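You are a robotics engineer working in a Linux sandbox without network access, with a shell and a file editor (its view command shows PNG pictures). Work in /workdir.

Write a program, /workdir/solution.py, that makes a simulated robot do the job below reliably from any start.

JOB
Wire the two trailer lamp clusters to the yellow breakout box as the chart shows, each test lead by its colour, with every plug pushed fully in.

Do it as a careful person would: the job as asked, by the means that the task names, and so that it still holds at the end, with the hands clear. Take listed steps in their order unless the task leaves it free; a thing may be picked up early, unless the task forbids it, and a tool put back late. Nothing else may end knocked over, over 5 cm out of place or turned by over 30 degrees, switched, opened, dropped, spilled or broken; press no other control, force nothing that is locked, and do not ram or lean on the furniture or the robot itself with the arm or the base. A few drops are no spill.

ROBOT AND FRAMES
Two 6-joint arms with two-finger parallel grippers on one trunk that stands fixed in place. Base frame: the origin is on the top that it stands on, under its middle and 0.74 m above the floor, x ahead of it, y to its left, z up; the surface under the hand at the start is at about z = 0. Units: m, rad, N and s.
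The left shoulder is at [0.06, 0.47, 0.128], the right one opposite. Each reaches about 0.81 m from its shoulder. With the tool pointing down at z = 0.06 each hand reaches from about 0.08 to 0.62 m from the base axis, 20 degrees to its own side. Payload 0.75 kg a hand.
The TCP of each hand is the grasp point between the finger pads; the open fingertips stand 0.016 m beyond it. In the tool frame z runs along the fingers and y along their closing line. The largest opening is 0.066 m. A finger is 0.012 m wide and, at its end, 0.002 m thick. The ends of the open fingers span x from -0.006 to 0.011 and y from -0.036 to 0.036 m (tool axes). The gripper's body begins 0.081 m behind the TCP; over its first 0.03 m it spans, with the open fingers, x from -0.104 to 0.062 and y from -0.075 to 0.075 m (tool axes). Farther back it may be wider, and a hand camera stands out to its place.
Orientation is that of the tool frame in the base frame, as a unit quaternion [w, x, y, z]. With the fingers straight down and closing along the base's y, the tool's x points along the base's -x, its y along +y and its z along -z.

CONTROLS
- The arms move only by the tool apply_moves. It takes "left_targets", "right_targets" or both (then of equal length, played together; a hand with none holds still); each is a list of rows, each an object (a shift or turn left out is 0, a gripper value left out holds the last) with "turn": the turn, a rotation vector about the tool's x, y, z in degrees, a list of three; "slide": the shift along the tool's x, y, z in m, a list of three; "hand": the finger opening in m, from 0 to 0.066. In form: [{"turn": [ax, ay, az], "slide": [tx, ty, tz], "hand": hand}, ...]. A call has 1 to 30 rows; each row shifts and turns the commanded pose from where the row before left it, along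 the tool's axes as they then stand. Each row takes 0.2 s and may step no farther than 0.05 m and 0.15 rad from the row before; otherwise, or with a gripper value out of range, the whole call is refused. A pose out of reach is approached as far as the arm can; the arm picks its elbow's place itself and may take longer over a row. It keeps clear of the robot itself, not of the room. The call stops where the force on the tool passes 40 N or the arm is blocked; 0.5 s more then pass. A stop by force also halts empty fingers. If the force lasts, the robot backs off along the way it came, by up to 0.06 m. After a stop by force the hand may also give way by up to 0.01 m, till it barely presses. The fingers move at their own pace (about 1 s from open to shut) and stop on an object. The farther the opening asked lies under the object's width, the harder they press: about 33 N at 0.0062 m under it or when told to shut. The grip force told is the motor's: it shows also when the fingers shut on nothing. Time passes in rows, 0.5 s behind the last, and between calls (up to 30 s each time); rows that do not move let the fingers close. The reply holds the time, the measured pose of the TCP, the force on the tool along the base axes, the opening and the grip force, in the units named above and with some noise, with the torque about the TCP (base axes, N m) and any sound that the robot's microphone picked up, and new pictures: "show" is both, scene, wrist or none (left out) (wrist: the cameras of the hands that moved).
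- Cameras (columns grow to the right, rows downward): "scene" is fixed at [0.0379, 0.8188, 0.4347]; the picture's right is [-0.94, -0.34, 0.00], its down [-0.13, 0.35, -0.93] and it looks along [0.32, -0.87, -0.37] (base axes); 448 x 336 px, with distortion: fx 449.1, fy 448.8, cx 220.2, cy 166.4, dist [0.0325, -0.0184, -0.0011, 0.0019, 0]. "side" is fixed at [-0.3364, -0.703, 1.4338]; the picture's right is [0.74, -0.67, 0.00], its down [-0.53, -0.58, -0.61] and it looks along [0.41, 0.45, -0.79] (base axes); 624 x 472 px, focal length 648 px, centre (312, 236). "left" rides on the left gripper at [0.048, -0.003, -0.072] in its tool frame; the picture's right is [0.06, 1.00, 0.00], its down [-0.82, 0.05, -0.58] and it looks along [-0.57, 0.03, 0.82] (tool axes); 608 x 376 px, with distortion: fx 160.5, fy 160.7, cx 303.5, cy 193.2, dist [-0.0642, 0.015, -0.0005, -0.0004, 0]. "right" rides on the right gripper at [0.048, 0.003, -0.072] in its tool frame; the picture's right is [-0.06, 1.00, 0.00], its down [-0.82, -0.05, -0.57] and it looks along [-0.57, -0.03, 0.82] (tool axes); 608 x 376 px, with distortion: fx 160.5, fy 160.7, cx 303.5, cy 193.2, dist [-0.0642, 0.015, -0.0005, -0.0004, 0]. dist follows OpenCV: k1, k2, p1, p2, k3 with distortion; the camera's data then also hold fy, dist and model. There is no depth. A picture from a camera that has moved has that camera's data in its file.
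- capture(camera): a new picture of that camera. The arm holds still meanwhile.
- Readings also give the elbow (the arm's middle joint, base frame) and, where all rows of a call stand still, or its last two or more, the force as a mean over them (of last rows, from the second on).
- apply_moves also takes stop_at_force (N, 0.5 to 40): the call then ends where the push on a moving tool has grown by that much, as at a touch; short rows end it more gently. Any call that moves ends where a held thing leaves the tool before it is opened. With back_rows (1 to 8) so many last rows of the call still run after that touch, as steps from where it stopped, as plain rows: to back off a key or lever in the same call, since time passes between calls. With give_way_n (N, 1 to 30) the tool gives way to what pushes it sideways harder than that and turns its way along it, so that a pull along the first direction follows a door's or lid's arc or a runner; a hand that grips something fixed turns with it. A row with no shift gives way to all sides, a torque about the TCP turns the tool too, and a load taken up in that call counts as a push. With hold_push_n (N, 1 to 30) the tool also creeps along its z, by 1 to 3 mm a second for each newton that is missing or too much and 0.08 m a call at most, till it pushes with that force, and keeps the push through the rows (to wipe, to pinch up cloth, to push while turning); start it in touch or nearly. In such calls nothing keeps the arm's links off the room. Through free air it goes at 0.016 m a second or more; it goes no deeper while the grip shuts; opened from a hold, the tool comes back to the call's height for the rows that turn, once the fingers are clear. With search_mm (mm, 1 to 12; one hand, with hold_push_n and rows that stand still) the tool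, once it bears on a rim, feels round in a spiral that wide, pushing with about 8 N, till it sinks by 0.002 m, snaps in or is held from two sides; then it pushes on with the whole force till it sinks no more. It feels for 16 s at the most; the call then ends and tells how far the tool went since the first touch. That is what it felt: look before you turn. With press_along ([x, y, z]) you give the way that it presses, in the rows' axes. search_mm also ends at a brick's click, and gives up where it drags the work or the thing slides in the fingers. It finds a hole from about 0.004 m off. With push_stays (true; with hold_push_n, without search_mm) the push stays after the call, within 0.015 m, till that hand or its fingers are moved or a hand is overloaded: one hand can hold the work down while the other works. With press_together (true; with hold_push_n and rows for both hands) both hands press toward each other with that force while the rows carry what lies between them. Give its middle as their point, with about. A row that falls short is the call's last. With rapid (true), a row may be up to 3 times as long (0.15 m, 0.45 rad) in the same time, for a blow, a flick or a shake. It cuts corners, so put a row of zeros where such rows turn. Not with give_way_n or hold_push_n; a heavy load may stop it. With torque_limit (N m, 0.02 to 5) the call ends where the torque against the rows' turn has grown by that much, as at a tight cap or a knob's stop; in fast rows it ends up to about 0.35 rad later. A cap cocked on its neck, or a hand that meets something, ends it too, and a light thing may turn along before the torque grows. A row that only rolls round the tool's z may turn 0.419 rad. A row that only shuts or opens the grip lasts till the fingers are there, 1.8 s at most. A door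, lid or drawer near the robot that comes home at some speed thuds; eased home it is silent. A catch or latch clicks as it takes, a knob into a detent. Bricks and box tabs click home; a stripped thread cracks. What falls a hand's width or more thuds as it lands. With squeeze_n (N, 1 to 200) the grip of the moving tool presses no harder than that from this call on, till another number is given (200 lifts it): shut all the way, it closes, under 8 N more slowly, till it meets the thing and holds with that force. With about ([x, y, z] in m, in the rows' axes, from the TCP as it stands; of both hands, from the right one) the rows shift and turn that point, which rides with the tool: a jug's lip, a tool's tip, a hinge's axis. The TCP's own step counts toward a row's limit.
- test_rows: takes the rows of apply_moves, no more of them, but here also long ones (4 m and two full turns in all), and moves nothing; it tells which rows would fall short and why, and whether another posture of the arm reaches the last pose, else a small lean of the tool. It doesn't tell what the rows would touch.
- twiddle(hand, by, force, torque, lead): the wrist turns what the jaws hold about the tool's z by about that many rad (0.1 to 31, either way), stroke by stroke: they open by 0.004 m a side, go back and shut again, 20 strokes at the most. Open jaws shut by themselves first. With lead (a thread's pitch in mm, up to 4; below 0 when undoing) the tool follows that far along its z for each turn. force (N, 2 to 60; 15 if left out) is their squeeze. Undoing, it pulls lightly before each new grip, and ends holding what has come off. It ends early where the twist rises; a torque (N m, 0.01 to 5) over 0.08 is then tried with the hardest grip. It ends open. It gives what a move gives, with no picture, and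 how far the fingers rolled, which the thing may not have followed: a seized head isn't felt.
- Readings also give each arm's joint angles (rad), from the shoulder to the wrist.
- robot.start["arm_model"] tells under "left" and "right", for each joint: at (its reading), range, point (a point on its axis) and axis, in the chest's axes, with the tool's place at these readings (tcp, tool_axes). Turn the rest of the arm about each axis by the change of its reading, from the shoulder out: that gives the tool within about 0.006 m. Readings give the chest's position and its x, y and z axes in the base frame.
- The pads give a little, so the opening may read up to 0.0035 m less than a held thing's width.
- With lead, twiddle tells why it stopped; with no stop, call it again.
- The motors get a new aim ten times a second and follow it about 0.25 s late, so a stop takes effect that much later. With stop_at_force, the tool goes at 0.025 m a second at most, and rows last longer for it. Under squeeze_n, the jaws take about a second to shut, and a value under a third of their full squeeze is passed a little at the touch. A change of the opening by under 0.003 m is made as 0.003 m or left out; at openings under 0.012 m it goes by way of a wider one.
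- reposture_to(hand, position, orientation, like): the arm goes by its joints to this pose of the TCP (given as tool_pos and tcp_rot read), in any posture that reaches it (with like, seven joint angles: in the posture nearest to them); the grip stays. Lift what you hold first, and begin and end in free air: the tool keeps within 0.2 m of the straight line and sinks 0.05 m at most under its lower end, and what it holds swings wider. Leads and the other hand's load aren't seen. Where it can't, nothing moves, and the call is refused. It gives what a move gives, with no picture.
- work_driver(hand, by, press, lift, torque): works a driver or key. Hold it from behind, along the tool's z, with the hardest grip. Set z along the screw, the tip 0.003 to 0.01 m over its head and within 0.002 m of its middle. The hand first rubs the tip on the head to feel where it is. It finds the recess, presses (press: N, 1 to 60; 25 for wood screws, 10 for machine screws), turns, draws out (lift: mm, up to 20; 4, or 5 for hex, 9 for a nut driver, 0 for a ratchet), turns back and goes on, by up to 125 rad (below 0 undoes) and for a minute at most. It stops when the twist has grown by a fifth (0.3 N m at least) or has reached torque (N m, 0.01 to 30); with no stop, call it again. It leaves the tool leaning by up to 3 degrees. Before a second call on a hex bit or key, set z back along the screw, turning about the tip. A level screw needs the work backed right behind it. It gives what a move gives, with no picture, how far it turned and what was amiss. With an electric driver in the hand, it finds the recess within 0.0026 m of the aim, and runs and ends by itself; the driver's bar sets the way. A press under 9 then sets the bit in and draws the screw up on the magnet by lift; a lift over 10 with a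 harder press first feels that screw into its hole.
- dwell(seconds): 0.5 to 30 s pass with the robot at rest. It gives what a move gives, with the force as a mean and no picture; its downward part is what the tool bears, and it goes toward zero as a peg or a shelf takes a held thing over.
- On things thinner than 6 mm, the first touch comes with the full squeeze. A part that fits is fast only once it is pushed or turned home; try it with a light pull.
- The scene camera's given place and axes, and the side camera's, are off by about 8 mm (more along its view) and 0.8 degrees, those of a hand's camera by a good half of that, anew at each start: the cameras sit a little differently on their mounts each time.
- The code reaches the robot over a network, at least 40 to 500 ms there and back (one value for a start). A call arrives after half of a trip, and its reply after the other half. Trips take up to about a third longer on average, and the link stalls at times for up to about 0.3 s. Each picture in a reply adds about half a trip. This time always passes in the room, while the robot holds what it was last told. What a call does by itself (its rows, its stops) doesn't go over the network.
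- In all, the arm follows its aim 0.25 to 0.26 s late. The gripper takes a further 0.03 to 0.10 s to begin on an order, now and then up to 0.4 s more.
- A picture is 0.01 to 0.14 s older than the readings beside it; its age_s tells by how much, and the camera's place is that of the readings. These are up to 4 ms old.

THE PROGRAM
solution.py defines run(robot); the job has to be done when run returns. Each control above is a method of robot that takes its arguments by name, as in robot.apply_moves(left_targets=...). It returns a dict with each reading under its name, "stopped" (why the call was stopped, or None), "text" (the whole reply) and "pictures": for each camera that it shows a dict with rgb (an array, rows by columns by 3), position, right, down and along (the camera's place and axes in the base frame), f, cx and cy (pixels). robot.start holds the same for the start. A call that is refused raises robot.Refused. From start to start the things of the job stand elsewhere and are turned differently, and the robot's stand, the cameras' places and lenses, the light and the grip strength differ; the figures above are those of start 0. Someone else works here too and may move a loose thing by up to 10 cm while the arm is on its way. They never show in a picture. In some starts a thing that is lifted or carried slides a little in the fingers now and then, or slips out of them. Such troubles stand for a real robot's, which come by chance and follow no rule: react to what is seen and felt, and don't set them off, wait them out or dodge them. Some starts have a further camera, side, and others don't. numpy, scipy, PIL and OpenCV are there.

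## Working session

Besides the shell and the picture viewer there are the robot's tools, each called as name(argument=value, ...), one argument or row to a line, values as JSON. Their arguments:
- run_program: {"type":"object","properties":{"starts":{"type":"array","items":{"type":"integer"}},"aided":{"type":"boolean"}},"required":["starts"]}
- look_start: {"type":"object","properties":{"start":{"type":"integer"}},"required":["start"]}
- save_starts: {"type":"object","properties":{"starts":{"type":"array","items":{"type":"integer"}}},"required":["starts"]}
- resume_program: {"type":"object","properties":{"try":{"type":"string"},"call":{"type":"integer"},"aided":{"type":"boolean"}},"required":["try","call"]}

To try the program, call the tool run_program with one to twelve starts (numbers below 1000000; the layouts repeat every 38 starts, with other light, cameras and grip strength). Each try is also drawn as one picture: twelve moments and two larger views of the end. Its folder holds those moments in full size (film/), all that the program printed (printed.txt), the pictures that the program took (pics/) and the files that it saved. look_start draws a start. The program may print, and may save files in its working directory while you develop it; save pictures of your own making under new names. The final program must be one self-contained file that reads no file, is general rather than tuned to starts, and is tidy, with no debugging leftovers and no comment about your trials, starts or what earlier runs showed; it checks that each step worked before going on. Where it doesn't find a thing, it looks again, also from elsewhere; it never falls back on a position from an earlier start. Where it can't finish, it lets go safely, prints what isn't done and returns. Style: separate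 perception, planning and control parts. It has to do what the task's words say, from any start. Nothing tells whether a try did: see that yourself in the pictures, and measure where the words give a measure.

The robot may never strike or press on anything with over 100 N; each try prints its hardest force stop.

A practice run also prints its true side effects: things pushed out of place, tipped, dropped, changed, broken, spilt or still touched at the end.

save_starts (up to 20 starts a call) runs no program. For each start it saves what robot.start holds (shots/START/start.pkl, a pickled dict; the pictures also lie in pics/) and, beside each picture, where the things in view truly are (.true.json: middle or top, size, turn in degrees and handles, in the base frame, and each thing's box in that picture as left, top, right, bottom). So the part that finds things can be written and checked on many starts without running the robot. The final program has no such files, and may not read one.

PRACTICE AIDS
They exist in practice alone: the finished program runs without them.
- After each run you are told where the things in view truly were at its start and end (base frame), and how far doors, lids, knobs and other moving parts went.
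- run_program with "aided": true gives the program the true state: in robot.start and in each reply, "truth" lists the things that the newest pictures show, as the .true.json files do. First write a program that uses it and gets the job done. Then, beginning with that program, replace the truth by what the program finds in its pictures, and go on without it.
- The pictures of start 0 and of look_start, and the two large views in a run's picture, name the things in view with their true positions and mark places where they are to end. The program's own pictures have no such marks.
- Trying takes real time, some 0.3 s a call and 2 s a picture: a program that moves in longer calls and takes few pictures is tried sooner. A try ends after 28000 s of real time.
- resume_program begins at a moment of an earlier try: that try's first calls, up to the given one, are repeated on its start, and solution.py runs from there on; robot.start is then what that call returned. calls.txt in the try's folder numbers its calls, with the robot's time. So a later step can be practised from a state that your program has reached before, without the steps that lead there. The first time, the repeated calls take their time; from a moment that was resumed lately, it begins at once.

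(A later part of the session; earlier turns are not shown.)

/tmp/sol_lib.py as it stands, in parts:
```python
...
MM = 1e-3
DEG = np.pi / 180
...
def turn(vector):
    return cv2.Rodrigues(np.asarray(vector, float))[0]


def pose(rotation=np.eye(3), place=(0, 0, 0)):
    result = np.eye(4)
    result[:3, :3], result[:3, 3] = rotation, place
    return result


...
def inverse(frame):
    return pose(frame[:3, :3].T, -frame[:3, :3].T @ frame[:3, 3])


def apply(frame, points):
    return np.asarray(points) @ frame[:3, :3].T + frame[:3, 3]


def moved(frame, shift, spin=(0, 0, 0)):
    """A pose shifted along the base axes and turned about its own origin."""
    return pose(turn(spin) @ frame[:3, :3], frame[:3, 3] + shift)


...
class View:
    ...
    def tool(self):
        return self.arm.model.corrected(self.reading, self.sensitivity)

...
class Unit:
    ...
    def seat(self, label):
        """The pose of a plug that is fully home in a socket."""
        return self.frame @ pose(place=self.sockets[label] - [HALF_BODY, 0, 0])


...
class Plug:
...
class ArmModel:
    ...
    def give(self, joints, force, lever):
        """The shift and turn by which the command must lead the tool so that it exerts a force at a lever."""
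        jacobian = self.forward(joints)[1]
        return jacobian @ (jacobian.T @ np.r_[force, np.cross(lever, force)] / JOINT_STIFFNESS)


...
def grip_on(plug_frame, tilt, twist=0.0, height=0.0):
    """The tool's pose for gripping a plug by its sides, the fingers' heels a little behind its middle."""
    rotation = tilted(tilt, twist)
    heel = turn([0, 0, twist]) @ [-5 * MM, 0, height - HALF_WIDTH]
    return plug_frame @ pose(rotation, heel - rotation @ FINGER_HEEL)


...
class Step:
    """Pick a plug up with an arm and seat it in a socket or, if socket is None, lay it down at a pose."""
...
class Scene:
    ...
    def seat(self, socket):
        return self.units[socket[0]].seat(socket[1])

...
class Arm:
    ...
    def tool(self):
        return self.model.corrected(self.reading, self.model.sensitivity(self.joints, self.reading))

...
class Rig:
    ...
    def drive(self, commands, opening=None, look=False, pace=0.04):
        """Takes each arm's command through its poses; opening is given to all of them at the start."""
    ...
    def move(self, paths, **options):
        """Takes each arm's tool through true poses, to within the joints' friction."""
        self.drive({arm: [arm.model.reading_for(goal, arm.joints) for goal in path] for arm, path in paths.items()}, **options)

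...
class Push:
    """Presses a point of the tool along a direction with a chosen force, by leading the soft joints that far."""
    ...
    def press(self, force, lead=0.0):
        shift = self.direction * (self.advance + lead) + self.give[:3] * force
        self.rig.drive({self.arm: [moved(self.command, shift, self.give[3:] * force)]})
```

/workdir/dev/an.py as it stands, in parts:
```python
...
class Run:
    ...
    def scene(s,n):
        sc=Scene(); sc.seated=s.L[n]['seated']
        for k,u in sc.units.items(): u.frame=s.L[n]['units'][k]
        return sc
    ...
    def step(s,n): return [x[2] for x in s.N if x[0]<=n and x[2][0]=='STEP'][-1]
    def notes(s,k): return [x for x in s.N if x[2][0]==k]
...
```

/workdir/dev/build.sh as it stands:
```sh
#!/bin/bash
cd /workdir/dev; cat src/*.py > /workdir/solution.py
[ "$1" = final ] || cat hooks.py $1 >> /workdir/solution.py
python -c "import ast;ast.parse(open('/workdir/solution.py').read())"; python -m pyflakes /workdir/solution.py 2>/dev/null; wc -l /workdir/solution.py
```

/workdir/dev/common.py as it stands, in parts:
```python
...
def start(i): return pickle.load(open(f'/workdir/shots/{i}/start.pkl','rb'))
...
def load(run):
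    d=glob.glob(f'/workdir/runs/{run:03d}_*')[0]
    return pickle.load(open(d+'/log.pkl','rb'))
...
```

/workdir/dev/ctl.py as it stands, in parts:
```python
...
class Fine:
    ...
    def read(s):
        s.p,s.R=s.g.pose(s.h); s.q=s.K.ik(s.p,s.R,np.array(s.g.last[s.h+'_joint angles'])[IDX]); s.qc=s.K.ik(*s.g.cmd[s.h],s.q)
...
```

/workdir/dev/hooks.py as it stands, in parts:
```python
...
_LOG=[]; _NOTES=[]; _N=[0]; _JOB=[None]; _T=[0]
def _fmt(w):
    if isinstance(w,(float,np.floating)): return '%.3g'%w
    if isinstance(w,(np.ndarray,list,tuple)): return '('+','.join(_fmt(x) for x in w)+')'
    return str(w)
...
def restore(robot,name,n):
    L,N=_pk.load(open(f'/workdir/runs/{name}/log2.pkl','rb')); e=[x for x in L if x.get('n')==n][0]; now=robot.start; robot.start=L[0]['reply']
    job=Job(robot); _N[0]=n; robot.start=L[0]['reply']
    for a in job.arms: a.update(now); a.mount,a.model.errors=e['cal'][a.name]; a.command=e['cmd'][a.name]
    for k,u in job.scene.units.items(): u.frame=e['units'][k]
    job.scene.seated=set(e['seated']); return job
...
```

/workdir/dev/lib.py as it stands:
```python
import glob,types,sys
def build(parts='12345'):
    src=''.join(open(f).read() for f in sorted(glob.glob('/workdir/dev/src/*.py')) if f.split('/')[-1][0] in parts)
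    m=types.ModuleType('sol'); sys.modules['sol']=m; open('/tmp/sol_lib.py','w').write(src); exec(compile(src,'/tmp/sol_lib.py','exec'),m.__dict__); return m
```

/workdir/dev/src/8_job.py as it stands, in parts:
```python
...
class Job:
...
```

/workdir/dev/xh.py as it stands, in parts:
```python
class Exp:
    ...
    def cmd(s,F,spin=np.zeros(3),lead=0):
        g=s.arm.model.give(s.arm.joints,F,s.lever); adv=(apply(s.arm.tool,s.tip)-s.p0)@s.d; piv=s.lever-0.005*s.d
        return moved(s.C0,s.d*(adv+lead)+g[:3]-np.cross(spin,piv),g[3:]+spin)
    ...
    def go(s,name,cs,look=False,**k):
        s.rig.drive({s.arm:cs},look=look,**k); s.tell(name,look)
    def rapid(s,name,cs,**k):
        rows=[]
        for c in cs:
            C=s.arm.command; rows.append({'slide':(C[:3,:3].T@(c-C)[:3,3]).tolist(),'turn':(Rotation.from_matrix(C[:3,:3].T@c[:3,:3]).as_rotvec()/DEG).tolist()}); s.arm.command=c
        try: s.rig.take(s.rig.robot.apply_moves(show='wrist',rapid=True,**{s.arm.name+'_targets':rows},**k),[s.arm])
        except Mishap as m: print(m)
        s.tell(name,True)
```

```bash
cd /workdir/dev; cat xh.py > x3.py; cat >> x3.py <<'EOF'
def _run(robot):
    e=Exp(robot,'015_start2',92,0,'left',('yellow','black')); d,y,z=e.d,e.y,e.z; arm=e.arm; rig=e.rig
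    hole=e.p0-0.0005*d; R0=e.T0[:3,:3]
    for pit,yaw,dy,dz in ((0,0,0,0),(1.5,0,0,0),(1.5,-1,0,0),(1.5,-1,0,-1.2),(1.5,-1,1.2,-1.2),(1.5,-1,-1.2,-1.2),(3,-1,0,-1.2),(1.5,-2,0,-1.2),(1.5,0.5,0,-1.2),(1.5,-1,0,-2.2)):
        R=turn((-pit*y+yaw*z)*DEG)@R0; goal=hole+(dy*y+dz*z)*MM
        rig.drive({arm:[moved(arm.command,-0.03*d)]})
        rig.move({arm:[pose(R,goal-0.04*d-R@e.tip),pose(R,goal-0.02*d-R@e.tip)]})
        for back in (12,7,4,1):
            T=arm.tool; spin=Rotation.from_matrix(R@T[:3,:3].T).as_rotvec()*(back>5); lev=T[:3,:3]@e.tip
            rig.drive({arm:[moved(arm.command,goal-back*MM*d-apply(T,e.tip)-np.cross(spin,lev),spin)]})
        aim=(apply(arm.tool,e.tip)-hole)/MM; ang=Rotation.from_matrix(arm.tool[:3,:3]@R0.T).as_rotvec()/DEG
        p=Push(rig,arm,e.tip,d); gap=(hole-p.start)@d; F=2; p.press(F,gap+MM); tr=[]
        while F<15 and p.advance-gap<8*MM:
            b=p.advance; p.press(F); tr.append('%d:%.0f'%(F,(p.advance-gap)/MM))
            if p.advance-b<1.2*MM: F+=2
        print((pit,yaw,dy,dz),aim[1:],ang[1:],' '.join(tr[1:]),end=' | ')
        p.press(0); e.go('',[],True)
        if rig.heard: break
EOF
./build.sh x3.py
```

```text
1347 /workdir/solution.py
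```

resume_program(
  try="015_start2",
  call=92,
  aided=true,
)

```text
start 2: the program ran to its end; ended at 281 s after 164 calls; force stops 0; side effects: yellow test lead a is still touched; picture: runs/020_start2/film.png
truly, at the start (base frame, m): yellow test lead middle [0.221, 0.095, 0.003]; yellow plug middle [0.339, 0.119, 0.007], turned -88.0 degrees; yellow plug middle [0.341, 0.07, 0.007], turned -90.0 degrees; blue test lead middle [0.262, -0.089, 0.003]; blue plug middle [0.38, -0.063, 0.007], turned -89.0 degrees; blue plug middle [0.381, -0.113, 0.007], turned -89.0 degrees; black test lead middle [0.281, 0.248, 0.003]; black plug middle [0.36, 0.34, 0.007], turned -52.0 degrees; black plug middle [0.39, 0.3, 0.007], turned -52.0 degrees; brown test lead middle [0.215, 0.144, 0.003]; brown plug middle [0.31, 0.221, 0.007], turned -61.0 degrees; brown plug middle [0.329, 0.181, 0.007], turned -65.0 degrees; red test lead middle [0.217, -0.172, 0.003]; red plug middle [0.337, -0.158, 0.007], turned -95.0 degrees; red plug middle [0.333, -0.208, 0.007], turned -95.0 degrees; green test lead middle [0.253, -0.01, 0.003]
truly, at the end (base frame, m): yellow test lead middle [0.303, 0.239, 0.01]; yellow plug middle [0.443, 0.312, 0.035], turned -87.0 degrees; yellow plug middle [0.342, 0.084, 0.007], turned -155.0 degrees; blue test lead middle [0.262, -0.089, 0.003]; blue plug middle [0.38, -0.063, 0.007], turned -89.0 degrees; blue plug middle [0.381, -0.113, 0.007], turned -89.0 degrees; black test lead middle [0.329, 0.211, 0.019]; black plug middle [0.454, 0.267, 0.036], turned -88.0 degrees; black plug middle [0.431, 0.14, 0.036], turned -91.0 degrees; brown test lead middle [0.232, 0.238, 0.005]; brown plug middle [0.341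, 0.261, 0.007], turned 110.0 degrees; brown plug middle [0.346, 0.205, 0.007], turned 67.0 degrees; red test lead middle [0.217, -0.172, 0.003]; red plug middle [0.337, -0.158, 0.007], turned -95.0 degrees; red plug middle [0.333, -0.208, 0.007], turned -95.0 degrees; green test lead middle [0.253, -0.01, 0.003]
(0, 0, 0, 0) [-0.  -0.2] [0.1 0.2] 2:3 4:4 6:5 6:6 8:7 8:8 10:8 12:8 |  [ 7.6  0.4 -0.4] [-11.   4.   7.]  yel 448 312 37 y3 t88; bla 454 266 36 y2 t90;
(1.5, 0, 0, 0) [-0.2 -0.2] [-1.4  0.2] 4:3 6:4 8:4 10:5 12:6 12:7 14:8 |  [ 7.3  0.4 -0.4] [-6.  4.  2.]  yel 447 312 36 y3 t90; bla 454 266 36 y2 t90;
(1.5, -1, 0, 0) [ 0.7 -0.7] [-1.4 -0.9] 4:3 6:4 8:5 8:6 10:8 10:8 |  [ 7.6  0.5 -0.1] [-10.   4.   3.]  yel 448 312 36 y3 t90; bla 454 266 36 y2 t90;
(1.5, -1, 0, -1.2) [-0.5 -2.2] [-1.1 -0.9] 4:1 6:1 8:3 8:4 10:6 10:8 10:8 |  [ 7.9  0.5 -0.7] [-12.   6.   5.]  yel 448 312 36 y3 t90; bla 454 266 36 y2 t90;
(1.5, -1, 1.2, -1.2) [ 2.3 -1.7] [-1.  -0.8] 4:2 6:4 6:4 8:6 8:7 8:8 10:9 |  [ 8.1  0.6 -0.5] [-13.   6.   5.]  yel 448 312 36 y2 t90; bla 454 266 36 y2 t90;
(1.5, -1, -1.2, -1.2) [-2.2 -0.2] [-1.6 -1. ] 4:3 6:4 8:6 8:7 8:8 10:9 |  [ 8.   0.8 -0.7] [-14.   6.   5.]  yel 448 312 36 y3 t90; bla 454 266 36 y2 t90;
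(3, -1, 0, -1.2) [ 0.4 -2.2] [-3. -1.] 4:4 6:5 8:7 8:7 10:8 |  [ 7.5  0.5 -0.6] [-10.   5.   2.]  yel 448 312 35 y2 t92; bla 454 266 36 y2 t90;
(1.5, -2, 0, -1.2) [ 0.8 -0.7] [-1.6 -2.2] 4:3 6:4 8:5 10:8 10:8 |  [ 7.9  0.5 -0.8] [-11.   4.   5.]  yel 448 313 36 y1 t90; bla 454 266 36 y2 t90;
(1.5, 0.5, 0, -1.2) [ 0.6 -0.6] [-1.3  0.7] 4:3 6:4 8:4 10:5 12:7 12:8 14:9 |  [ 8.   0.5 -0.7] [-5.  2.  1.]  yel 448 312 36 y4 t90; bla 454 267 36 y2 t90;
(1.5, -1, 0, -2.2) [-0.1 -2.2] [-1.5 -1.1] 4:1 6:1 8:1 10:1 12:1 14:1 |  [ 3.2  0.2 -2.2] [-9.  5.  3.]  yel 443 312 35 y3 t93; bla 454 267 36 y2 t90;
seated 2 steps 0 pushes 0 mishaps 0 calls 256 t 280.8 cpu 1
```

```bash
cd /workdir/dev; cat xh.py > x3.py; cat >> x3.py <<'EOF'
def _run(robot):
    e=Exp(robot,'015_start2',92,0,'left',('yellow','black')); d,y,z=e.d,e.y,e.z; arm=e.arm; rig=e.rig
    hole=e.p0-0.0005*d; R0=e.T0[:3,:3]
    for pit,yaw,dy,dz,fy,fz in ((1.5,-1,0.4,-0.4,0,0),(1.5,-1,0.4,-0.4,-0.2,0),(1.5,-1,0.4,-0.4,0.2,0),(1.5,-1,0.4,-0.4,0,0.2),(1.5,-1,0.4,-0.4,0,-0.2)):
        R=turn((-pit*y+yaw*z)*DEG)@R0; goal=hole+(dy*y+dz*z)*MM
        rig.drive({arm:[moved(arm.command,-0.03*d)]})
        rig.move({arm:[pose(R,goal-0.04*d-R@e.tip),pose(R,goal-0.02*d-R@e.tip)]})
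        for back in (12,7,4,1):
            T=arm.tool; spin=Rotation.from_matrix(R@T[:3,:3].T).as_rotvec()*(back>5); lev=T[:3,:3]@e.tip
            rig.drive({arm:[moved(arm.command,goal-back*MM*d-apply(T,e.tip)-np.cross(spin,lev),spin)]})
        aim=(apply(arm.tool,e.tip)-hole)/MM; ang=Rotation.from_matrix(arm.tool[:3,:3]@R0.T).as_rotvec()/DEG
        p=Push(rig,arm,e.tip,d); p.give=arm.model.give(arm.joints,d+fy*y+fz*z,p.start-arm.tool[:3,3]); gap=(hole-p.start)@d; F=2; p.press(F,gap+MM); tr=[]
        while F<25 and p.advance-gap<11*MM and not rig.heard:
            b=p.advance; p.press(F); tr.append('%d:%.1f'%(F,(p.advance-gap)/MM))
            if p.advance-b<1.2*MM: F+=2
        print((pit,yaw,dy,dz,fy,fz),aim[1:],ang[1:],' '.join(tr[1:]),end=' | ')
        p.press(0); e.go('',[],True); hole=apply(arm.tool,e.tip)-0.008*d
        if rig.heard: break
EOF
./build.sh x3.py
```

```text
1347 /workdir/solution.py
```

resume_program(
  try="015_start2",
  call=92,
  aided=true,
)

```text
start 2: the program ran to its end; ended at 235 s after 111 calls; force stops 0; side effects: yellow test lead a is still touched; picture: runs/021_start2/film.png
truly, at the start (base frame, m): yellow test lead middle [0.221, 0.095, 0.003]; yellow plug middle [0.339, 0.119, 0.007], turned -88.0 degrees; yellow plug middle [0.341, 0.07, 0.007], turned -90.0 degrees; blue test lead middle [0.262, -0.089, 0.003]; blue plug middle [0.38, -0.063, 0.007], turned -89.0 degrees; blue plug middle [0.381, -0.113, 0.007], turned -89.0 degrees; black test lead middle [0.281, 0.248, 0.003]; black plug middle [0.36, 0.34, 0.007], turned -52.0 degrees; black plug middle [0.39, 0.3, 0.007], turned -52.0 degrees; brown test lead middle [0.215, 0.144, 0.003]; brown plug middle [0.31, 0.221,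 0.007], turned -61.0 degrees; brown plug middle [0.329, 0.181, 0.007], turned -65.0 degrees; red test lead middle [0.217, -0.172, 0.003]; red plug middle [0.337, -0.158, 0.007], turned -95.0 degrees; red plug middle [0.333, -0.208, 0.007], turned -95.0 degrees; green test lead middle [0.253, -0.01, 0.003]
truly, at the end (base frame, m): yellow test lead middle [0.322, 0.249, 0.011]; yellow plug middle [0.468, 0.326, 0.035], turned -91.0 degrees; yellow plug middle [0.343, 0.084, 0.007], turned -158.0 degrees; blue test lead middle [0.262, -0.089, 0.003]; blue plug middle [0.38, -0.063, 0.007], turned -89.0 degrees; blue plug middle [0.381, -0.113, 0.007], turned -89.0 degrees; black test lead middle [0.339, 0.227, 0.019]; black plug middle [0.469, 0.282, 0.036], turned -98.0 degrees; black plug middle [0.431, 0.14, 0.036], turned -91.0 degrees; brown test lead middle [0.25, 0.253, 0.005]; brown plug middle [0.36, 0.266, 0.007], turned 104.0 degrees; brown plug middle [0.356, 0.205, 0.007], turned 55.0 degrees; red test lead middle [0.217, -0.172, 0.003]; red plug middle [0.337, -0.158, 0.007], turned -95.0 degrees; red plug middle [0.333, -0.208, 0.007], turned -95.0 degrees; green test lead middle [0.253, -0.01, 0.003]
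(1.5, -1, 0.4, -0.4, 0, 0) [-0.8  0.6] [-1.4 -1.3] 4:2.8 6:3.8 8:5.1 8:5.3 10:5.9 12:7.3 12:8.4 14:8.9 16:9.4 18:9.9 20:11.9 |  [11.8  2.  -0.4] [-8.  4.  4.]  yel 452 313 36 y2 t89; bla 456 268 36 y1 t90;
(1.5, -1, 0.4, -0.4, -0.2, 0) [ 0.1 -0.5] [-1.4 -1. ] 2:-1.4 4:-1.1 6:-0.7 8:0.1 10:0.4 12:1.8 12:2.1 14:3.0 16:3.1 18:3.2 20:3.5 22:6.8 22:9.9 22:12.8 |  [16.3  4.5 -1.7] [-16.   7.   7.]  yel 455 316 36 y2 t91; bla 458 271 36 y-1 t90;
(1.5, -1, 0.4, -0.4, 0.2, 0) [ 0.1 -1.1] [-1.6 -0.8] 4:-1.9 6:-1.4 8:-1.5 10:-1.4 12:2.0 12:4.6 12:4.7 14:4.6 16:4.7 18:6.1 18:6.4 20:7.7 20:13.3 |  [23.   9.6 -2.3] [-14.   9.   7.]  yel 460 321 35 y0 t92; bla 462 276 36 y-4 t90;
(1.5, -1, 0.4, -0.4, 0, 0.2) [ 1.  -1.2] [-1.5 -1. ] 4:-1.0 6:1.0 6:1.6 8:2.8 10:4.0 10:5.5 10:5.5 12:6.1 14:6.2 16:9.4 16:12.5 |  [27.3 12.2 -2.4] [-15.   6.   6.]  yel 464 324 35 y-1 t92; bla 465 279 36 y-6 t90;
(1.5, -1, 0.4, -0.4, 0, -0.2) [-0.3 -0.1] [-1.6 -0.9] 4:3.0 6:3.3 8:4.1 10:4.5 12:4.6 14:5.0 16:5.8 18:6.1 20:7.2 22:9.1 22:9.6 24:12.7 |  [31.8 14.5 -3.6] [-12.   6.   4.]  yel 468 326 35 y-1 t93; bla 469 282 36 y-8 t90;
seated 2 steps 0 pushes 0 mishaps 0 calls 203 t 234.8 cpu 1
```

```bash
cd /workdir/dev; cat xh.py > x3.py; cat >> x3.py <<'EOF'
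def _run(robot):
    e=Exp(robot,'015_start2',92,0,'left',('yellow','black')); d,y,z=e.d,e.y,e.z; arm=e.arm; rig=e.rig
    hole=e.p0-0.0005*d; R0=e.T0[:3,:3]
    for pit,yaw,dy,dz,A in ((1.5,-1,0.4,-0.4,32),(1.5,-1,0.4,-0.4,42),(1.5,-1,0.4,-0.4,55)):
        R=turn((-pit*y+yaw*z)*DEG)@R0; goal=hole+(dy*y+dz*z)*MM
        rig.drive({arm:[moved(arm.command,-0.03*d)]})
        rig.move({arm:[pose(R,goal-0.04*d-R@e.tip),pose(R,goal-0.02*d-R@e.tip)]})
        for back in (12,7,4,1):
            T=arm.tool; spin=Rotation.from_matrix(R@T[:3,:3].T).as_rotvec()*(back>5); lev=T[:3,:3]@e.tip
            rig.drive({arm:[moved(arm.command,goal-back*MM*d-apply(T,e.tip)-np.cross(spin,lev),spin)]})
        p=Push(rig,arm,e.tip,d); gap=(hole-p.start)@d; F=2; p.press(F,gap+MM); tr=[]
        while F<12 and p.advance-gap<2.5*MM and not rig.heard:
            b=p.advance; p.press(F); tr.append('%d:%.1f'%(F,(p.advance-gap)/MM))
            if p.advance-b<1.2*MM: F+=2
        print(' '.join(tr),end=' | ')
        c=lambda F,lead: moved(p.command,d*(p.advance+lead)+p.give[:3]*F,p.give[3:]*F)
        e.rapid(A,[c(A,0.007),c(0,0.007)]); hole=apply(arm.tool,e.tip)-0.008*d
        if rig.heard: break
EOF
./build.sh x3.py
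```

```text
1347 /workdir/solution.py
```

resume_program(
  try="015_start2",
  call=92,
  aided=true,
)

```text
start 2: the program ran to its end; ended at 172 s after 35 calls; force stops 0; side effects: yellow test lead a is still touched; picture: runs/022_start2/film.png
truly, at the start (base frame, m): yellow test lead middle [0.221, 0.095, 0.003]; yellow plug middle [0.339, 0.119, 0.007], turned -88.0 degrees; yellow plug middle [0.341, 0.07, 0.007], turned -90.0 degrees; blue test lead middle [0.262, -0.089, 0.003]; blue plug middle [0.38, -0.063, 0.007], turned -89.0 degrees; blue plug middle [0.381, -0.113, 0.007], turned -89.0 degrees; black test lead middle [0.281, 0.248, 0.003]; black plug middle [0.36, 0.34, 0.007], turned -52.0 degrees; black plug middle [0.39, 0.3, 0.007], turned -52.0 degrees; brown test lead middle [0.215, 0.144, 0.003]; brown plug middle [0.31, 0.221, 0.007], turned -61.0 degrees; brown plug middle [0.329, 0.181, 0.007], turned -65.0 degrees; red test lead middle [0.217, -0.172, 0.003]; red plug middle [0.337, -0.158, 0.007], turned -95.0 degrees; red plug middle [0.333, -0.208, 0.007], turned -95.0 degrees; green test lead middle [0.253, -0.01, 0.003]
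truly, at the end (base frame, m): yellow test lead middle [0.329, 0.258, 0.012]; yellow plug middle [0.474, 0.334, 0.037], turned -94.0 degrees; yellow plug middle [0.341, 0.085, 0.007], turned -158.0 degrees; blue test lead middle [0.262, -0.089, 0.003]; blue plug middle [0.38, -0.063, 0.007], turned -89.0 degrees; blue plug middle [0.381, -0.113, 0.007], turned -89.0 degrees; black test lead middle [0.343, 0.235, 0.02]; black plug middle [0.473, 0.29, 0.036], turned -101.0 degrees; black plug middle [0.431, 0.14, 0.036], turned -90.0 degrees; brown test lead middle [0.262, 0.262, 0.005]; brown plug middle [0.374, 0.27, 0.007], turned 101.0 degrees; brown plug middle [0.362, 0.204, 0.007], turned 46.0 degrees; red test lead middle [0.217, -0.172, 0.003]; red plug middle [0.337, -0.158, 0.007], turned -95.0 degrees; red plug middle [0.333, -0.208, 0.007], turned -95.0 degrees; green test lead middle [0.253, -0.01, 0.003]
2:1.6 4:2.6 | 32 [11.3  1.4 -0. ] [-2.  1.  0.]  yel 451 313 36 y2 t89; bla 456 268 36 y1 t90;
2:1.5 4:1.8 6:2.7 | 42 [21.7 10.   0.5] [ 5.  2. -2.]  yel 461 322 37 y-1 t89; bla 462 277 36 y-4 t90;
2:-1.2 4:-0.9 6:-0.8 8:2.1 8:2.0 10:2.1 | 55 [37.2 22.2  2.4] [13.  1. -3.]  yel 475 334 37 y-4 t87; bla 473 290 36 y-11 t90;
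seated 2 steps 0 pushes 0 mishaps 0 calls 127 t 171.8 cpu 0
```

```bash
cd /workdir/dev; cat xh.py > x3.py; cat >> x3.py <<'EOF'
def _run(robot):
    e=Exp(robot,'015_start2',92,0,'left',('yellow','black')); arm=e.arm; rig=e.rig; job=e.job
    held=inverse(grip_on(np.eye(4),30*DEG)); rig.set_opening=lambda *a,**k:None
    for lab in ('L','L','54G','54G','54','L','54'):
        rig.drive({arm:[moved(arm.command,-0.05*e.d)]}); rig.drive({arm:[]},look=True)
        try: job.seat(Step(Plug('yellow',None,1),arm,30*DEG,0,('box',lab),None,0),held)
        except Mishap as m: print(m)
        job.scene.seated.discard(('box',lab)); print(lab,[_fmt(n[2][1:]) for n in _NOTES if n[2][0]=='aim'][-1],_fmt(_NOTES[-1][2][1:]),end=' | '); e.go('',[],True)
        p=Push(rig,arm,e.tip,-e.d); F=8
        while p.advance<6*MM and F<40: F+=2; p.press(F)
        print('pull',F)
EOF
./build.sh x3.py
```

```text
1340 /workdir/solution.py
```

resume_program(
  try="015_start2",
  call=92,
  aided=true,
)

```text
start 2: the program crashed; ended at 174 s after 34 calls; force stops 0; side effects: yellow test lead a is still touched; picture: runs/023_start2/film.png
truly, at the start (base frame, m): yellow test lead middle [0.221, 0.095, 0.003]; yellow plug middle [0.339, 0.119, 0.007], turned -88.0 degrees; yellow plug middle [0.341, 0.07, 0.007], turned -90.0 degrees; blue test lead middle [0.262, -0.089, 0.003]; blue plug middle [0.38, -0.063, 0.007], turned -89.0 degrees; blue plug middle [0.381, -0.113, 0.007], turned -89.0 degrees; black test lead middle [0.281, 0.248, 0.003]; black plug middle [0.36, 0.34, 0.007], turned -52.0 degrees; black plug middle [0.39, 0.3, 0.007], turned -52.0 degrees; brown test lead middle [0.215, 0.144, 0.003]; brown plug middle [0.31, 0.221, 0.007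], turned -61.0 degrees; brown plug middle [0.329, 0.181, 0.007], turned -65.0 degrees; red test lead middle [0.217, -0.172, 0.003]; red plug middle [0.337, -0.158, 0.007], turned -95.0 degrees; red plug middle [0.333, -0.208, 0.007], turned -95.0 degrees; green test lead middle [0.253, -0.01, 0.003]
truly, at the end (base frame, m): yellow test lead middle [0.289, 0.112, 0.011]; yellow plug middle [0.431, 0.105, 0.036], turned -89.0 degrees; yellow plug middle [0.365, 0.059, 0.007], turned -92.0 degrees; blue test lead middle [0.262, -0.089, 0.003]; blue plug middle [0.38, -0.063, 0.007], turned -89.0 degrees; blue plug middle [0.381, -0.113, 0.007], turned -89.0 degrees; black test lead middle [0.328, 0.208, 0.02]; black plug middle [0.454, 0.266, 0.036], turned -88.0 degrees; black plug middle [0.431, 0.14, 0.036], turned -90.0 degrees; brown test lead middle [0.233, 0.186, 0.005]; brown plug middle [0.327, 0.257, 0.007], turned 129.0 degrees; brown plug middle [0.338, 0.206, 0.007], turned 82.0 degrees; red test lead middle [0.217, -0.172, 0.003]; red plug middle [0.337, -0.158, 0.007], turned -95.0 degrees; red plug middle [0.333, -0.208, 0.007], turned -95.0 degrees; green test lead middle [0.253, -0.01, 0.003]
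L ((0.499,0.426,0.854),(0.229,-0.688)) (2:1.1 4:1.3 6:1.5 8:2.0 8:3.6 10:4.0 10:6.3 12:7.8 14:9.0 16:9.6 18:10.2 18:11.8,end,18,14.6,snap) |  [  -7.6 -207.3   -0.6] [-3.  2.  4.] snap yel 431 105 36 y1 t90; bla 454 266 36 y2 t90;
seated 2 steps 0 pushes 1 mishaps 0 calls 126 t 173.8 cpu 1
Traceback (most recent call last):
  File "solution.py", line 1298, in run
    try: _run(_Spy(robot))
         ~~~~^^^^^^^^^^^^^
  File "solution.py", line 1339, in _run
    while p.advance<6*MM and F<40: F+=2; p.press(F)
                                         ~~~~~~~^^^
  File "solution.py", line 1026, in press
    self.rig.drive({self.arm: [moved(self.command, shift, self.give[3:] * force)]})
    ~~~~~~~~~~~~~~^^^^^^^^^^^^^^^^^^^^^^^^^^^^^^^^^^^^^^^^^^^^^^^^^^^^^^^^^^^^^^^^^
  File "solution.py", line 994, in drive
    self.take(self.robot.apply_moves(show=show, **targets), rows)
    ~~~~~~~~~^^^^^^^^^^^^^^^^^^^^^^^^^^^^^^^^^^^^^^^^^^^^^^^^^^^^
  File "solution.py", line 971, in take
    raise Mishap(reply["stopped"] or "a pose was out of reach")
<run_path>.Mishap: stopped in row 1 (left hand): the arm was blocked; the commanded pose is now the measured one
```

```bash
cd /workdir/dev; cat xh.py > x3.py; cat >> x3.py <<'EOF'
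def _run(robot):
    e=Exp(robot,'015_start2',92,0,'left',('yellow','black')); arm=e.arm; rig=e.rig; job=e.job
    held=inverse(grip_on(np.eye(4),30*DEG)); rig.set_opening=lambda *a,**k:None
    def ph(arm,tip,frame,hole):
        p=Push(rig,arm,tip,frame[:3,0]); gap=(hole-p.start)@p.direction; F=2; p.press(F,gap+MM); tr=[]
        while F<17 and not rig.heard:
            b=p.advance; p.press(F); tr.append('%d:%.1f'%(F,(p.advance-gap)/MM))
            if p.advance-b<0.7*MM: F+=2
        print(' '.join(tr),end=' | '); p.press(0); return 0.005
    job.push_home=ph
    for s in (('left','FOG'),('box','L'),('box','54G'),('box','54'),('box','R'),('box','58R')):
        rig.drive({arm:[moved(arm.command,-0.06*e.d)]}); rig.drive({arm:[]},look=True)
        print(s[1],end=' ')
        try: job.seat(Step(Plug('yellow',None,1),arm,30*DEG,0,s,None,0),held)
        except Mishap as m: pass
        e.go('',[],True)
        if rig.heard: break
EOF
./build.sh x3.py
```

```text
1346 /workdir/solution.py
```

resume_program(
  try="015_start2",
  call=92,
  aided=true,
)

```text
start 2: the program ran to its end; ended at 246 s after 106 calls; force stops 0; side effects: yellow test lead a is still touched; picture: runs/024_start2/film.png
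truly, at the start (base frame, m): yellow test lead middle [0.221, 0.095, 0.003]; yellow plug middle [0.339, 0.119, 0.007], turned -88.0 degrees; yellow plug middle [0.341, 0.07, 0.007], turned -90.0 degrees; blue test lead middle [0.262, -0.089, 0.003]; blue plug middle [0.38, -0.063, 0.007], turned -89.0 degrees; blue plug middle [0.381, -0.113, 0.007], turned -89.0 degrees; black test lead middle [0.281, 0.248, 0.003]; black plug middle [0.36, 0.34, 0.007], turned -52.0 degrees; black plug middle [0.39, 0.3, 0.007], turned -52.0 degrees; brown test lead middle [0.215, 0.144, 0.003]; brown plug middle [0.31, 0.221, 0.007], turned -61.0 degrees; brown plug middle [0.329, 0.181, 0.007], turned -65.0 degrees; red test lead middle [0.217, -0.172, 0.003]; red plug middle [0.337, -0.158, 0.007], turned -95.0 degrees; red plug middle [0.333, -0.208, 0.007], turned -95.0 degrees; green test lead middle [0.253, -0.01, 0.003]
truly, at the end (base frame, m): yellow test lead middle [0.309, 0.029, 0.011]; yellow plug middle [0.434, -0.032, 0.036], turned -90.0 degrees; yellow plug middle [0.381, 0.034, 0.007], turned -73.0 degrees; blue test lead middle [0.262, -0.089, 0.003]; blue plug middle [0.38, -0.063, 0.007], turned -89.0 degrees; blue plug middle [0.381, -0.113, 0.007], turned -89.0 degrees; black test lead middle [0.329, 0.208, 0.02]; black plug middle [0.454, 0.266, 0.036], turned -88.0 degrees; black plug middle [0.431, 0.138, 0.036], turned -89.0 degrees; brown test lead middle [0.265, 0.149, 0.005]; brown plug middle [0.32, 0.254, 0.007], turned 154.0 degrees; brown plug middle [0.351, 0.213, 0.007], turned 107.0 degrees; red test lead middle [0.217, -0.172, 0.003]; red plug middle [0.337, -0.158, 0.007], turned -95.0 degrees; red plug middle [0.333, -0.208, 0.007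], turned -95.0 degrees; green test lead middle [0.253, -0.011, 0.003]
FOG 2:2.6 4:3.5 4:4.2 4:4.3 6:4.8 8:5.7 8:7.5 8:8.0 10:8.5 12:9.3 12:9.4 14:10.0 16:10.5 |  [ 13.1 -91.5  -0.8] [-9.  4.  8.]  yel 452 220 36 y3 t89; bla 454 266 36 y2 t90;
L 2:1.3 4:3.2 4:4.0 4:4.5 6:5.0 8:7.6 8:7.9 10:8.6 10:8.7 12:9.9 12:10.1 14:10.2 16:10.6 |  [ -11.6 -207.5   -0.8] [-8.  7.  8.]  yel 427 105 36 y1 t90; bla 454 266 36 y2 t90;
54G  [ -68.9 -214.4   -6.8] [  6. -10.  -4.]  yel 370 99 29 y-1 t90; bla 454 266 36 y2 t90;
54 2:3.2 2:3.6 4:3.9 6:4.8 6:5.2 8:8.1 8:8.8 10:9.1 12:9.8 14:10.1 16:10.2 |  [ -11.6 -275.5   -1.6] [-7.  7.  9.]  yel 426 37 36 y2 t91; bla 454 266 36 y2 t90;
R  [ -68.2 -282.6  -11. ] [  7. -13.  -5.]  yel 370 31 25 y-2 t90; bla 454 266 36 y2 t90;
58R 2:2.6 4:3.3 4:3.8 6:5.2 6:5.4 8:7.9 8:9.1 8:9.2 10:9.5 12:10.5 12:10.8 14:11.3 16:14.0 16:17.4 16:20.9 |  [  -3.4 -345.4   -1.3] [  8. -17.   5.] snap yel 434 -32 36 y0 t91; bla 454 266 36 y2 t90;
seated 3 steps 0 pushes 0 mishaps 0 calls 198 t 245.8 cpu 3
```

```bash
cd /workdir/dev; cat > a3.py <<'EOF'
from an import *
for name in ('015_start2','015_start9','015_start20'):
  R=Run(name); print(name)
  for (n0,_,w),(n1,_,p) in zip(R.notes('aim'),R.notes('push')):
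    if p[-2]<8: continue
    st=R.step(n0); h=st[2]; col=st[1]
    Fs=[float(x.split(':')[0]) for x in p[1].split()]+[p[-3]]
    F=np.array([R.L[n]['reply'][h+'_force'] for n in range(n0+1,n1+1)]); Fs=np.array(Fs[:len(F)])
    base=np.mean([R.L[n]['reply'][h+'_force'] for n in range(n0-4,n0+1)],0)
    A=np.c_[Fs,np.ones(len(Fs))][:-1]; c=np.linalg.lstsq(A,F[:-1],rcond=None)[0]
    print(n0,col,h[0],st[3][1],'F',p[-3],p[-1],'slope',np.round(c[0]*10),'icpt',c[1].round(),'base',base.round(),'last',F[-2].round(),F[-1].round())
EOF
python a3.py; python - <<'EOF'
import pickle
L,N=pickle.load(open('/workdir/runs/015_start2/log2.pkl','rb'))
print(L[34]['reply']['text']); print(L[463]['reply']['text'][:900]); print(L[58]['reply']['truth'][:3])
EOF
```

```text
015_start2
23 black l 58L F 14.0 snap slope [-9.  2.  2.] icpt [-6.  7.  1.] base [-8.  9.  1.] last [-19.  11.   2.] [-22.  11.   2.]
63 black l TAIL F 20.0 snap slope [-12.   2.   3.] icpt [-4.  4. -1.] base [-8.  6.  1.] last [-27.   7.   6.] [-24.   6.   0.]
92 yellow l TURN F 22.0  slope [-11.   2.  -0.] icpt [-3.  3. -0.] base [-9.  4.  1.] last [-32.   8.   1.] [-22.   6.  -2.]
129 yellow l L F 20.0 snap slope [-11.   2.  -2.] icpt [-3.  7.  1.] base [-7. 10.  0.] last [-28.  15.  -2.] [-28.  13.  -2.]
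162 green r TURN F 22.0 snap slope [-10.  -2.   1.] icpt [-4. -4.  0.] base [-7. -7.  1.] last [-25.  -8.   1.] [-22.  -6.  -2.]
195 green r R F 12.0 snap slope [-20. -19.  -2.] icpt [4. 3. 2.] base [ -7. -13.   1.] last [-21. -16.   2.] [-21. -18.   0.]
241 brown l 58R F 16.0 snap slope [-14.   8.   2.] icpt [-3. 10. -2.] base [-9. 19. -0.] last [-28.  23.   1.] [-29.  24.  -0.]
330 brown r TAIL F 14.0 snap slope [-12.  -4.   3.] icpt [-5. -7. -1.] base [-5. -5.  2.] last [-23. -12.   2.] [-22. -10.   3.]
374 blue l FOG F 22.0  slope [-7. -0. -3.] icpt [-7.  6.  2.] base [-8.  6.  0.] last [-23.   4.  -6.] [-23.   4.  -6.]
423 blue l 54G F 20.0 snap slope [-13.   4.   1.] icpt [-3.  8. -1.] base [-7. 11.  1.] last [-30.  18.   3.] [-31.  18.   2.]
456 red r 54 F 8.0 snap slope [-18. -11.   3.] icpt [ -6. -14.  -0.] base [ -8. -15.   1.] last [-21. -25.   3.] [-25. -28.   2.]
015_start9
36 green r TURN F 18.0 snap slope [-9. -0.  0.] icpt [-7. -6.  3.] base [-7. -7.  2.] last [-23.  -6.   4.] [-27.  -7.   4.]
69 green r R F 12.0 snap slope [-11.  -5.   2.] icpt [ -6. -10.   1.] base [ -6. -10.   1.] last [-21. -18.   4.] [-15.  -6.   4.]
108 yellow l L F 16.0 snap slope [-9. -0.  1.] icpt [-6. 10.  1.] base [-7. 10.  1.] last [-21.  12.   1.] [-24.  15.   1.]
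222 yellow l TURN F 2.0  slope [-78.  26.   0.] icpt [-4.  1.  0.] base [-16.   6.   1.] last [-20.   7.  -1.] [-19.   7.  -1.]
246 black l 58L F 14.0 snap slope [-13.   5.   2.] icpt [-5.  7.  2.] base [-7.  9.  2.] last [-25.  14.   5.] [-21.   9.   3.]
015_start20
44 green r TURN F 12.0 snap slope [-10.  -6.  -7.] icpt [-6. -2.  8.] base [-8. -8.  1.] last [-20. -10.   1.] [-18.  -8.   0.]
73 green r R F 12.0 snap slope [-10.  -2.   2.] icpt [ -7. -14.  -1.] base [ -9. -16.   0.] last [-21. -19.   1.] [-21. -18.  -2.]
99 yellow l L F 16.0 snap slope [-10.   0.   1.] icpt [-5.  9.  2.] base [-7.  9.  1.] last [-17.   5.   4.] [-21.   9.   4.]
126 yellow l TURN F 14.0 snap slope [-9.  2. -2.] icpt [-6.  1.  4.] base [-7.  4.  1.] last [-20.   4.   2.] [-17.   1.   3.]
170 black l TAIL F 16.0 snap slope [-12.   1.   1.] icpt [-6.  5.  3.] base [-7.  5.  2.] last [-26.   9.   3.] [-21.   3.   2.]
time_s: 56.4
left_tool_pos: [0.4166, 0.1371, 0.0489]
left_tcp_rot: [0.236, -0.035, 0.971, -0.026]
left_force: [-22.1, 11.4, 2.1]
left_torque: [-0.28, -0.05, -0.14]
left_gripper_width: 0.0121
left_finger_force: 25.6
left_joint angles: [0.888, 0.377, 0.0, 1.754, -0.524, 0.74, 1.304]
left_elbow: [0.1641, 0.341, 0.3852]
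right_tool_pos: [0.2407, -0.3255, 0.2329]
right_tcp_rot: [0.036, -0.014, 0.999, -0.007]
right_force: [2.2, 3.1, 0.4]
right_torque: [0.04, -0.1, -0.03]
right_gripper_width: 0.0659
right_finger_force: 0.1
right_joint angles: [0.723, -0.452, 0.0, 1.995, -0.058, 1.553, 0.695]
right_elbow: [0.0021, -0.5211, 0.424]
left joints allow a turn about the tool's z of: [4.363, -1.745]
chest position: [0.0001, 0.0, 0.128]
chest axes: [[1.0, 0.0, 0.0], [0.0, 1.0, 0.0], [0.0, 0.0, 1.0]]
heard: snap
time_s: 676.7
left_tool_pos: [0.245, 0.3875, 0.2371]
left_tcp_rot: [0.045, -0.017, 0.998, -0.043]
left_force: [2.2, -2.0, 1.2]
left_torque: [-0.02, -0.11, 0.03]
left_gripper_width: 0.0659
left_finger_force: 0.1
left_joint angles: [0.375, -0.597, 0.0, 2.082, 0.045, 1.541, 0.41]
left_elbow: [-0.051, 0.514, 0.41]
right_tool_pos: [0.4254, 0.0354, 0.0486]
right_tcp_rot: [0.249, -0.026, 0.968, 0.007]
right_force: [-24.9, -27.9, 2.5]
right_torque: [0.15, -0.27, -0.06]
right_gripper_width: 0.0121
right_finger_force: 26.1
right_joint angles: [1.077, 0.897, 0.0, 0.826, -0.463, 1.18, 1.148]
right_elbow: [0.1889, -0.231, 0.2691]
right joints allow a turn about the tool's z of: [1.92, -4.189]
chest position: [0.0001, 0.0, 0.128]
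chest axes: [[1.0, 0.0, 0.0001], [0.0, 1.0, 0.0], [-0.0001, 0.0, 1.0]]
heard: snap
stops so far: 1, the hardest at 40 N
[{'name': 'yellow test lead', 'centre': [0.221, 0.095, 0.003], 'corners': [[0.146, 0.113, 0.005], [0.146, 0.076, 0.004], [0.317, 0.07, 0.007], [0.315, 0.118, 0.007]], 'top_z': 0.007}, {'name': 'yellow plug', 'centre': [0.339, 0.119, 0.007], 'size': [0.013, 0.013, 0.052], 'yaw': -88.0, 'tilt': 90, 'foot_top_z': [0.0, 0.013]}, {'name': 'yellow plug', 'centre': [0.341, 0.07, 0.007], 'size': [0.013, 0.013, 0.052], 'yaw': -90.0, 'tilt': 90, 'foot_top_z': [0.0, 0.013]}]
```

```bash
cd /workdir/dev; grep aim ../runs/024_start2/notes.txt; sed -i "s/e=\[x for x in L if x.get('n')==n\]\[0\]/e=[x for x in L if x.get('n')==n][0]; L0=_pk.load(open('\/workdir\/runs\/015_start2\/log2.pkl','rb'))[0] if 'arm_model' not in L[0]['reply'] else L/" hooks.py; python - <<'EOF'
import pickle
L,N=pickle.load(open('/workdir/runs/024_start2/log2.pkl','rb')); print(L[0]['reply'].keys()); print([x.get('n') for x in L[:3]])
EOF
tail -n 8 hooks.py | cut -c1-250
```

```text
101 t152 aim (-0.551,0.351,0.227) (2.64,-0.917)
126 t177 aim (0.169,-0.0624,0.279) (0.229,-0.688)
154 t204 aim (-1.09,-2.03,0.943) (0.0573,-0.917)
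180 t231 aim (0.026,0.859,-0.0934) (-0.745,-0.63)
dict_keys(['stopped', 'text', 'time_s', 'left_tool_pos', 'left_tcp_rot', 'left_force', 'left_torque', 'left_gripper_width', 'left_finger_force', 'left_joint angles', 'left_elbow', 'right_tool_pos', 'right_tcp_rot', 'right_force', 'right_torque', 'right_gripper_width', 'right_finger_force', 'right_joint angles', 'right_elbow', "left joints allow a turn about the tool's z of", 'chest position', 'chest axes', 'truth', 'pictures', 'arm_model'])
[None, 93, 94]
        print('seated',len(_JOB[0].scene.seated),'steps',c('STEP'),'pushes',c('push'),'mishaps',c('MISHAP'),'calls',_N[0],'t',_T[0],'cpu %.0f'%(_time.process_time()-t))
def restore(robot,name,n):
    L,N=_pk.load(open(f'/workdir/runs/{name}/log2.pkl','rb')); e=[x for x in L if x.get('n')==n][0]; L0=_pk.load(open('/workdir/runs/015_start2/log2.pkl','rb'))[0] if 'arm_model' not in L[0]['reply'] else L; now=robot.start; robot.start=L[0]['reply']
    job=Job(robot); _N[0]=n; robot.start=L[0]['reply']
    for a in job.arms: a.update(now); a.mount,a.model.errors=e['cal'][a.name]; a.command=e['cmd'][a.name]
    for k,u in job.scene.units.items(): u.frame=e['units'][k]
    job.scene.seated=set(e['seated']); return job
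def truth(*names): return [(t['name'][:3],np.round(np.array(t['centre'])*1e3).tolist(),t['yaw'],t['tilt']) for t in _LOG[-1]['reply'].get('truth',[]) if t['name'].split()[0] in names and t['name'].endswith('plug') and t['centre'][2]>0.02]
```

```bash
cd /workdir/dev; sed -i "s/ L0=_pk.load(open('\/workdir\/runs\/015_start2\/log2.pkl','rb'))\[0\] if 'arm_model' not in L\[0\]\['reply'\] else L;//" hooks.py; sed -n '1,2p;$p' ../runs/024_start2/calls.txt; cat xh.py > x3.py; cat >> x3.py <<'EOF'
def _run(robot):
    e=Exp(robot,'024_start2',126,0,'box',('yellow','black')); d,y,z=e.d,e.y,e.z
    for F in (4,6,8,8,9,10): e.go(F,[e.cmd(d*F)])
    for F in (10,12,14,16,18):
        for name,ax,a in (('roll',d,8),('pitch',y,1.5),('yaw',z,1)):
            if not e.rig.heard: e.go((F,name),[e.cmd(d*F,ax*a*k*DEG) for k in (0,0,0.5,1,1,0,-1,-1,0)],name=='yaw')
EOF
./build.sh x3.py
```

```text
1 1.4 s reposture_to
2 3.0 s reposture_to
198 245.8 s apply_moves
1335 /workdir/solution.py
```

resume_program(
  try="024_start2",
  call=126,
  aided=true,
)

```text
start 2: the program crashed; ended at 177 s after 0 calls; force stops 0; side effects: yellow test lead a is still touched; picture: runs/025_start2/film.png
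truly, at the start (base frame, m): yellow test lead middle [0.221, 0.095, 0.003]; yellow plug middle [0.339, 0.119, 0.007], turned -88.0 degrees; yellow plug middle [0.341, 0.07, 0.007], turned -90.0 degrees; blue test lead middle [0.262, -0.089, 0.003]; blue plug middle [0.38, -0.063, 0.007], turned -89.0 degrees; blue plug middle [0.381, -0.113, 0.007], turned -89.0 degrees; black test lead middle [0.281, 0.248, 0.003]; black plug middle [0.36, 0.34, 0.007], turned -52.0 degrees; black plug middle [0.39, 0.3, 0.007], turned -52.0 degrees; brown test lead middle [0.215, 0.144, 0.003]; brown plug middle [0.31, 0.221, 0.007], turned -61.0 degrees; brown plug middle [0.329, 0.181, 0.007], turned -65.0 degrees; red test lead middle [0.217, -0.172, 0.003]; red plug middle [0.337, -0.158, 0.007], turned -95.0 degrees; red plug middle [0.333, -0.208, 0.007], turned -95.0 degrees; green test lead middle [0.253, -0.01, 0.003]
truly, at the end (base frame, m): yellow test lead middle [0.28, 0.137, 0.012]; yellow plug middle [0.415, 0.106, 0.036], turned -90.0 degrees; yellow plug middle [0.345, 0.073, 0.007], turned -104.0 degrees; blue test lead middle [0.262, -0.089, 0.003]; blue plug middle [0.38, -0.063, 0.007], turned -89.0 degrees; blue plug middle [0.381, -0.113, 0.007], turned -89.0 degrees; black test lead middle [0.328, 0.209, 0.021]; black plug middle [0.454, 0.266, 0.036], turned -88.0 degrees; black plug middle [0.431, 0.14, 0.036], turned -90.0 degrees; brown test lead middle [0.222, 0.208, 0.005]; brown plug middle [0.326, 0.254, 0.007], turned 119.0 degrees; brown plug middle [0.337, 0.205, 0.007], turned 77.0 degrees; red test lead middle [0.217, -0.172, 0.003]; red plug middle [0.337, -0.158, 0.007], turned -95.0 degrees; red plug middle [0.333, -0.208, 0.007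], turned -95.0 degrees; green test lead middle [0.253, -0.01, 0.003]
Traceback (most recent call last):
  File "solution.py", line 1298, in run
    try: _run(_Spy(robot))
         ~~~~^^^^^^^^^^^^^
  File "solution.py", line 1331, in _run
    e=Exp(robot,'024_start2',126,0,'box',('yellow','black')); d,y,z=e.d,e.y,e.z
  File "solution.py", line 1313, in __init__
    s.job=restore(robot,run,n); s.rig=s.job.rig; s.arm=s.job.arms[h]; s.fr=s.job.scene.units[unit].frame; s.d,s.y,s.z=s.fr[:3,:3].T; s.cols=cols
          ~~~~~~~^^^^^^^^^^^^^
  File "solution.py", line 1305, in restore
    job=Job(robot); _N[0]=n; robot.start=L[0]['reply']
  File "solution.py", line 1293, in _init2
    def _init2(s,robot): _init(s,robot); _JOB[0]=s
                         ~~~~~^^^^^^^^^
  File "solution.py", line 1042, in __init__
    self.rig, self.scene = Rig(robot), Scene()
                           ~~~^^^^^^^
  File "solution.py", line 959, in __init__
    self.arms = [Arm(robot.start, name) for name in ("left", "right")]
                 ~~~^^^^^^^^^^^^^^^^^^^
  File "solution.py", line 923, in __init__
    picture = start["pictures"][name]
              ~~~~~~~~~~~~~~~~~^^^^^^
KeyError: 'left'

During handling of the above exception, another exception occurred:

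Traceback (most recent call last):
  File "solution.py", line 1302, in run
    print('seated',len(_JOB[0].scene.seated),'steps',c('STEP'),'pushes',c('push'),'mishaps',c('MISHAP'),'calls',_N[0],'t',_T[0],'cpu %.0f'%(_time.process_time()-t))
                       ^^^^^^^^^^^^^
AttributeError: 'NoneType' object has no attribute 'scene'
```

```bash
cd /workdir/dev; python - <<'EOF'
s=open('hooks.py').read()
s=s.replace("now=robot.start; robot.start=L[0]['reply']\n    job=Job(robot); _N[0]=n; robot.start=L[0]['reply']","now=robot.start; robot.start=L[0].get('first',L[0]['reply'])\n    if not robot.start['pictures']: robot.start=_pk.load(open('/workdir/runs/015_start2/log2.pkl','rb'))[0]['reply']\n    job=Job(robot); _N[0]=n; _LOG[0]['first']=robot.start")
open('hooks.py','w').write(s)
EOF
./build.sh x3.py
```

```text
1336 /workdir/solution.py
```

resume_program(
  try="024_start2",
  call=126,
  aided=true,
)

```text
start 2: the program crashed; ended at 177 s after 0 calls; force stops 0; side effects: yellow test lead a is still touched; picture: runs/026_start2/film.png
truly, at the start (base frame, m): yellow test lead middle [0.221, 0.095, 0.003]; yellow plug middle [0.339, 0.119, 0.007], turned -88.0 degrees; yellow plug middle [0.341, 0.07, 0.007], turned -90.0 degrees; blue test lead middle [0.262, -0.089, 0.003]; blue plug middle [0.38, -0.063, 0.007], turned -89.0 degrees; blue plug middle [0.381, -0.113, 0.007], turned -89.0 degrees; black test lead middle [0.281, 0.248, 0.003]; black plug middle [0.36, 0.34, 0.007], turned -52.0 degrees; black plug middle [0.39, 0.3, 0.007], turned -52.0 degrees; brown test lead middle [0.215, 0.144, 0.003]; brown plug middle [0.31, 0.221, 0.007], turned -61.0 degrees; brown plug middle [0.329, 0.181, 0.007], turned -65.0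 degrees; red test lead middle [0.217, -0.172, 0.003]; red plug middle [0.337, -0.158, 0.007], turned -95.0 degrees; red plug middle [0.333, -0.208, 0.007], turned -95.0 degrees; green test lead middle [0.253, -0.01, 0.003]
truly, at the end (base frame, m): yellow test lead middle [0.28, 0.137, 0.012]; yellow plug middle [0.415, 0.106, 0.036], turned -90.0 degrees; yellow plug middle [0.345, 0.073, 0.007], turned -104.0 degrees; blue test lead middle [0.262, -0.089, 0.003]; blue plug middle [0.38, -0.063, 0.007], turned -89.0 degrees; blue plug middle [0.381, -0.113, 0.007], turned -89.0 degrees; black test lead middle [0.328, 0.209, 0.021]; black plug middle [0.454, 0.266, 0.036], turned -88.0 degrees; black plug middle [0.431, 0.14, 0.036], turned -90.0 degrees; brown test lead middle [0.222, 0.208, 0.005]; brown plug middle [0.326, 0.254, 0.007], turned 119.0 degrees; brown plug middle [0.337, 0.205, 0.007], turned 77.0 degrees; red test lead middle [0.217, -0.172, 0.003]; red plug middle [0.337, -0.158, 0.007], turned -95.0 degrees; red plug middle [0.333, -0.208, 0.007], turned -95.0 degrees; green test lead middle [0.253, -0.01, 0.003]
Traceback (most recent call last):
  File "solution.py", line 1298, in run
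    try: _run(_Spy(robot))
         ~~~~^^^^^^^^^^^^^
  File "solution.py", line 1332, in _run
    e=Exp(robot,'024_start2',126,0,'box',('yellow','black')); d,y,z=e.d,e.y,e.z
  File "solution.py", line 1314, in __init__
    s.job=restore(robot,run,n); s.rig=s.job.rig; s.arm=s.job.arms[h]; s.fr=s.job.scene.units[unit].frame; s.d,s.y,s.z=s.fr[:3,:3].T; s.cols=cols
          ~~~~~~~^^^^^^^^^^^^^
  File "solution.py", line 1305, in restore
    if not robot.start['pictures']: robot.start=_pk.load(open('/workdir/runs/015_start2/log2.pkl','rb'))[0]['reply']
                                                ~~~~~~~~~~~~~~~~~~~~~~~~~~~~~~~~~~~~~~~~~~~~~~~~~~~~~~~~~~~^^^^^^^^^
TypeError: list indices must be integers or slices, not str

During handling of the above exception, another exception occurred:

Traceback (most recent call last):
  File "solution.py", line 1302, in run
    print('seated',len(_JOB[0].scene.seated),'steps',c('STEP'),'pushes',c('push'),'mishaps',c('MISHAP'),'calls',_N[0],'t',_T[0],'cpu %.0f'%(_time.process_time()-t))
                       ^^^^^^^^^^^^^
AttributeError: 'NoneType' object has no attribute 'scene'
```

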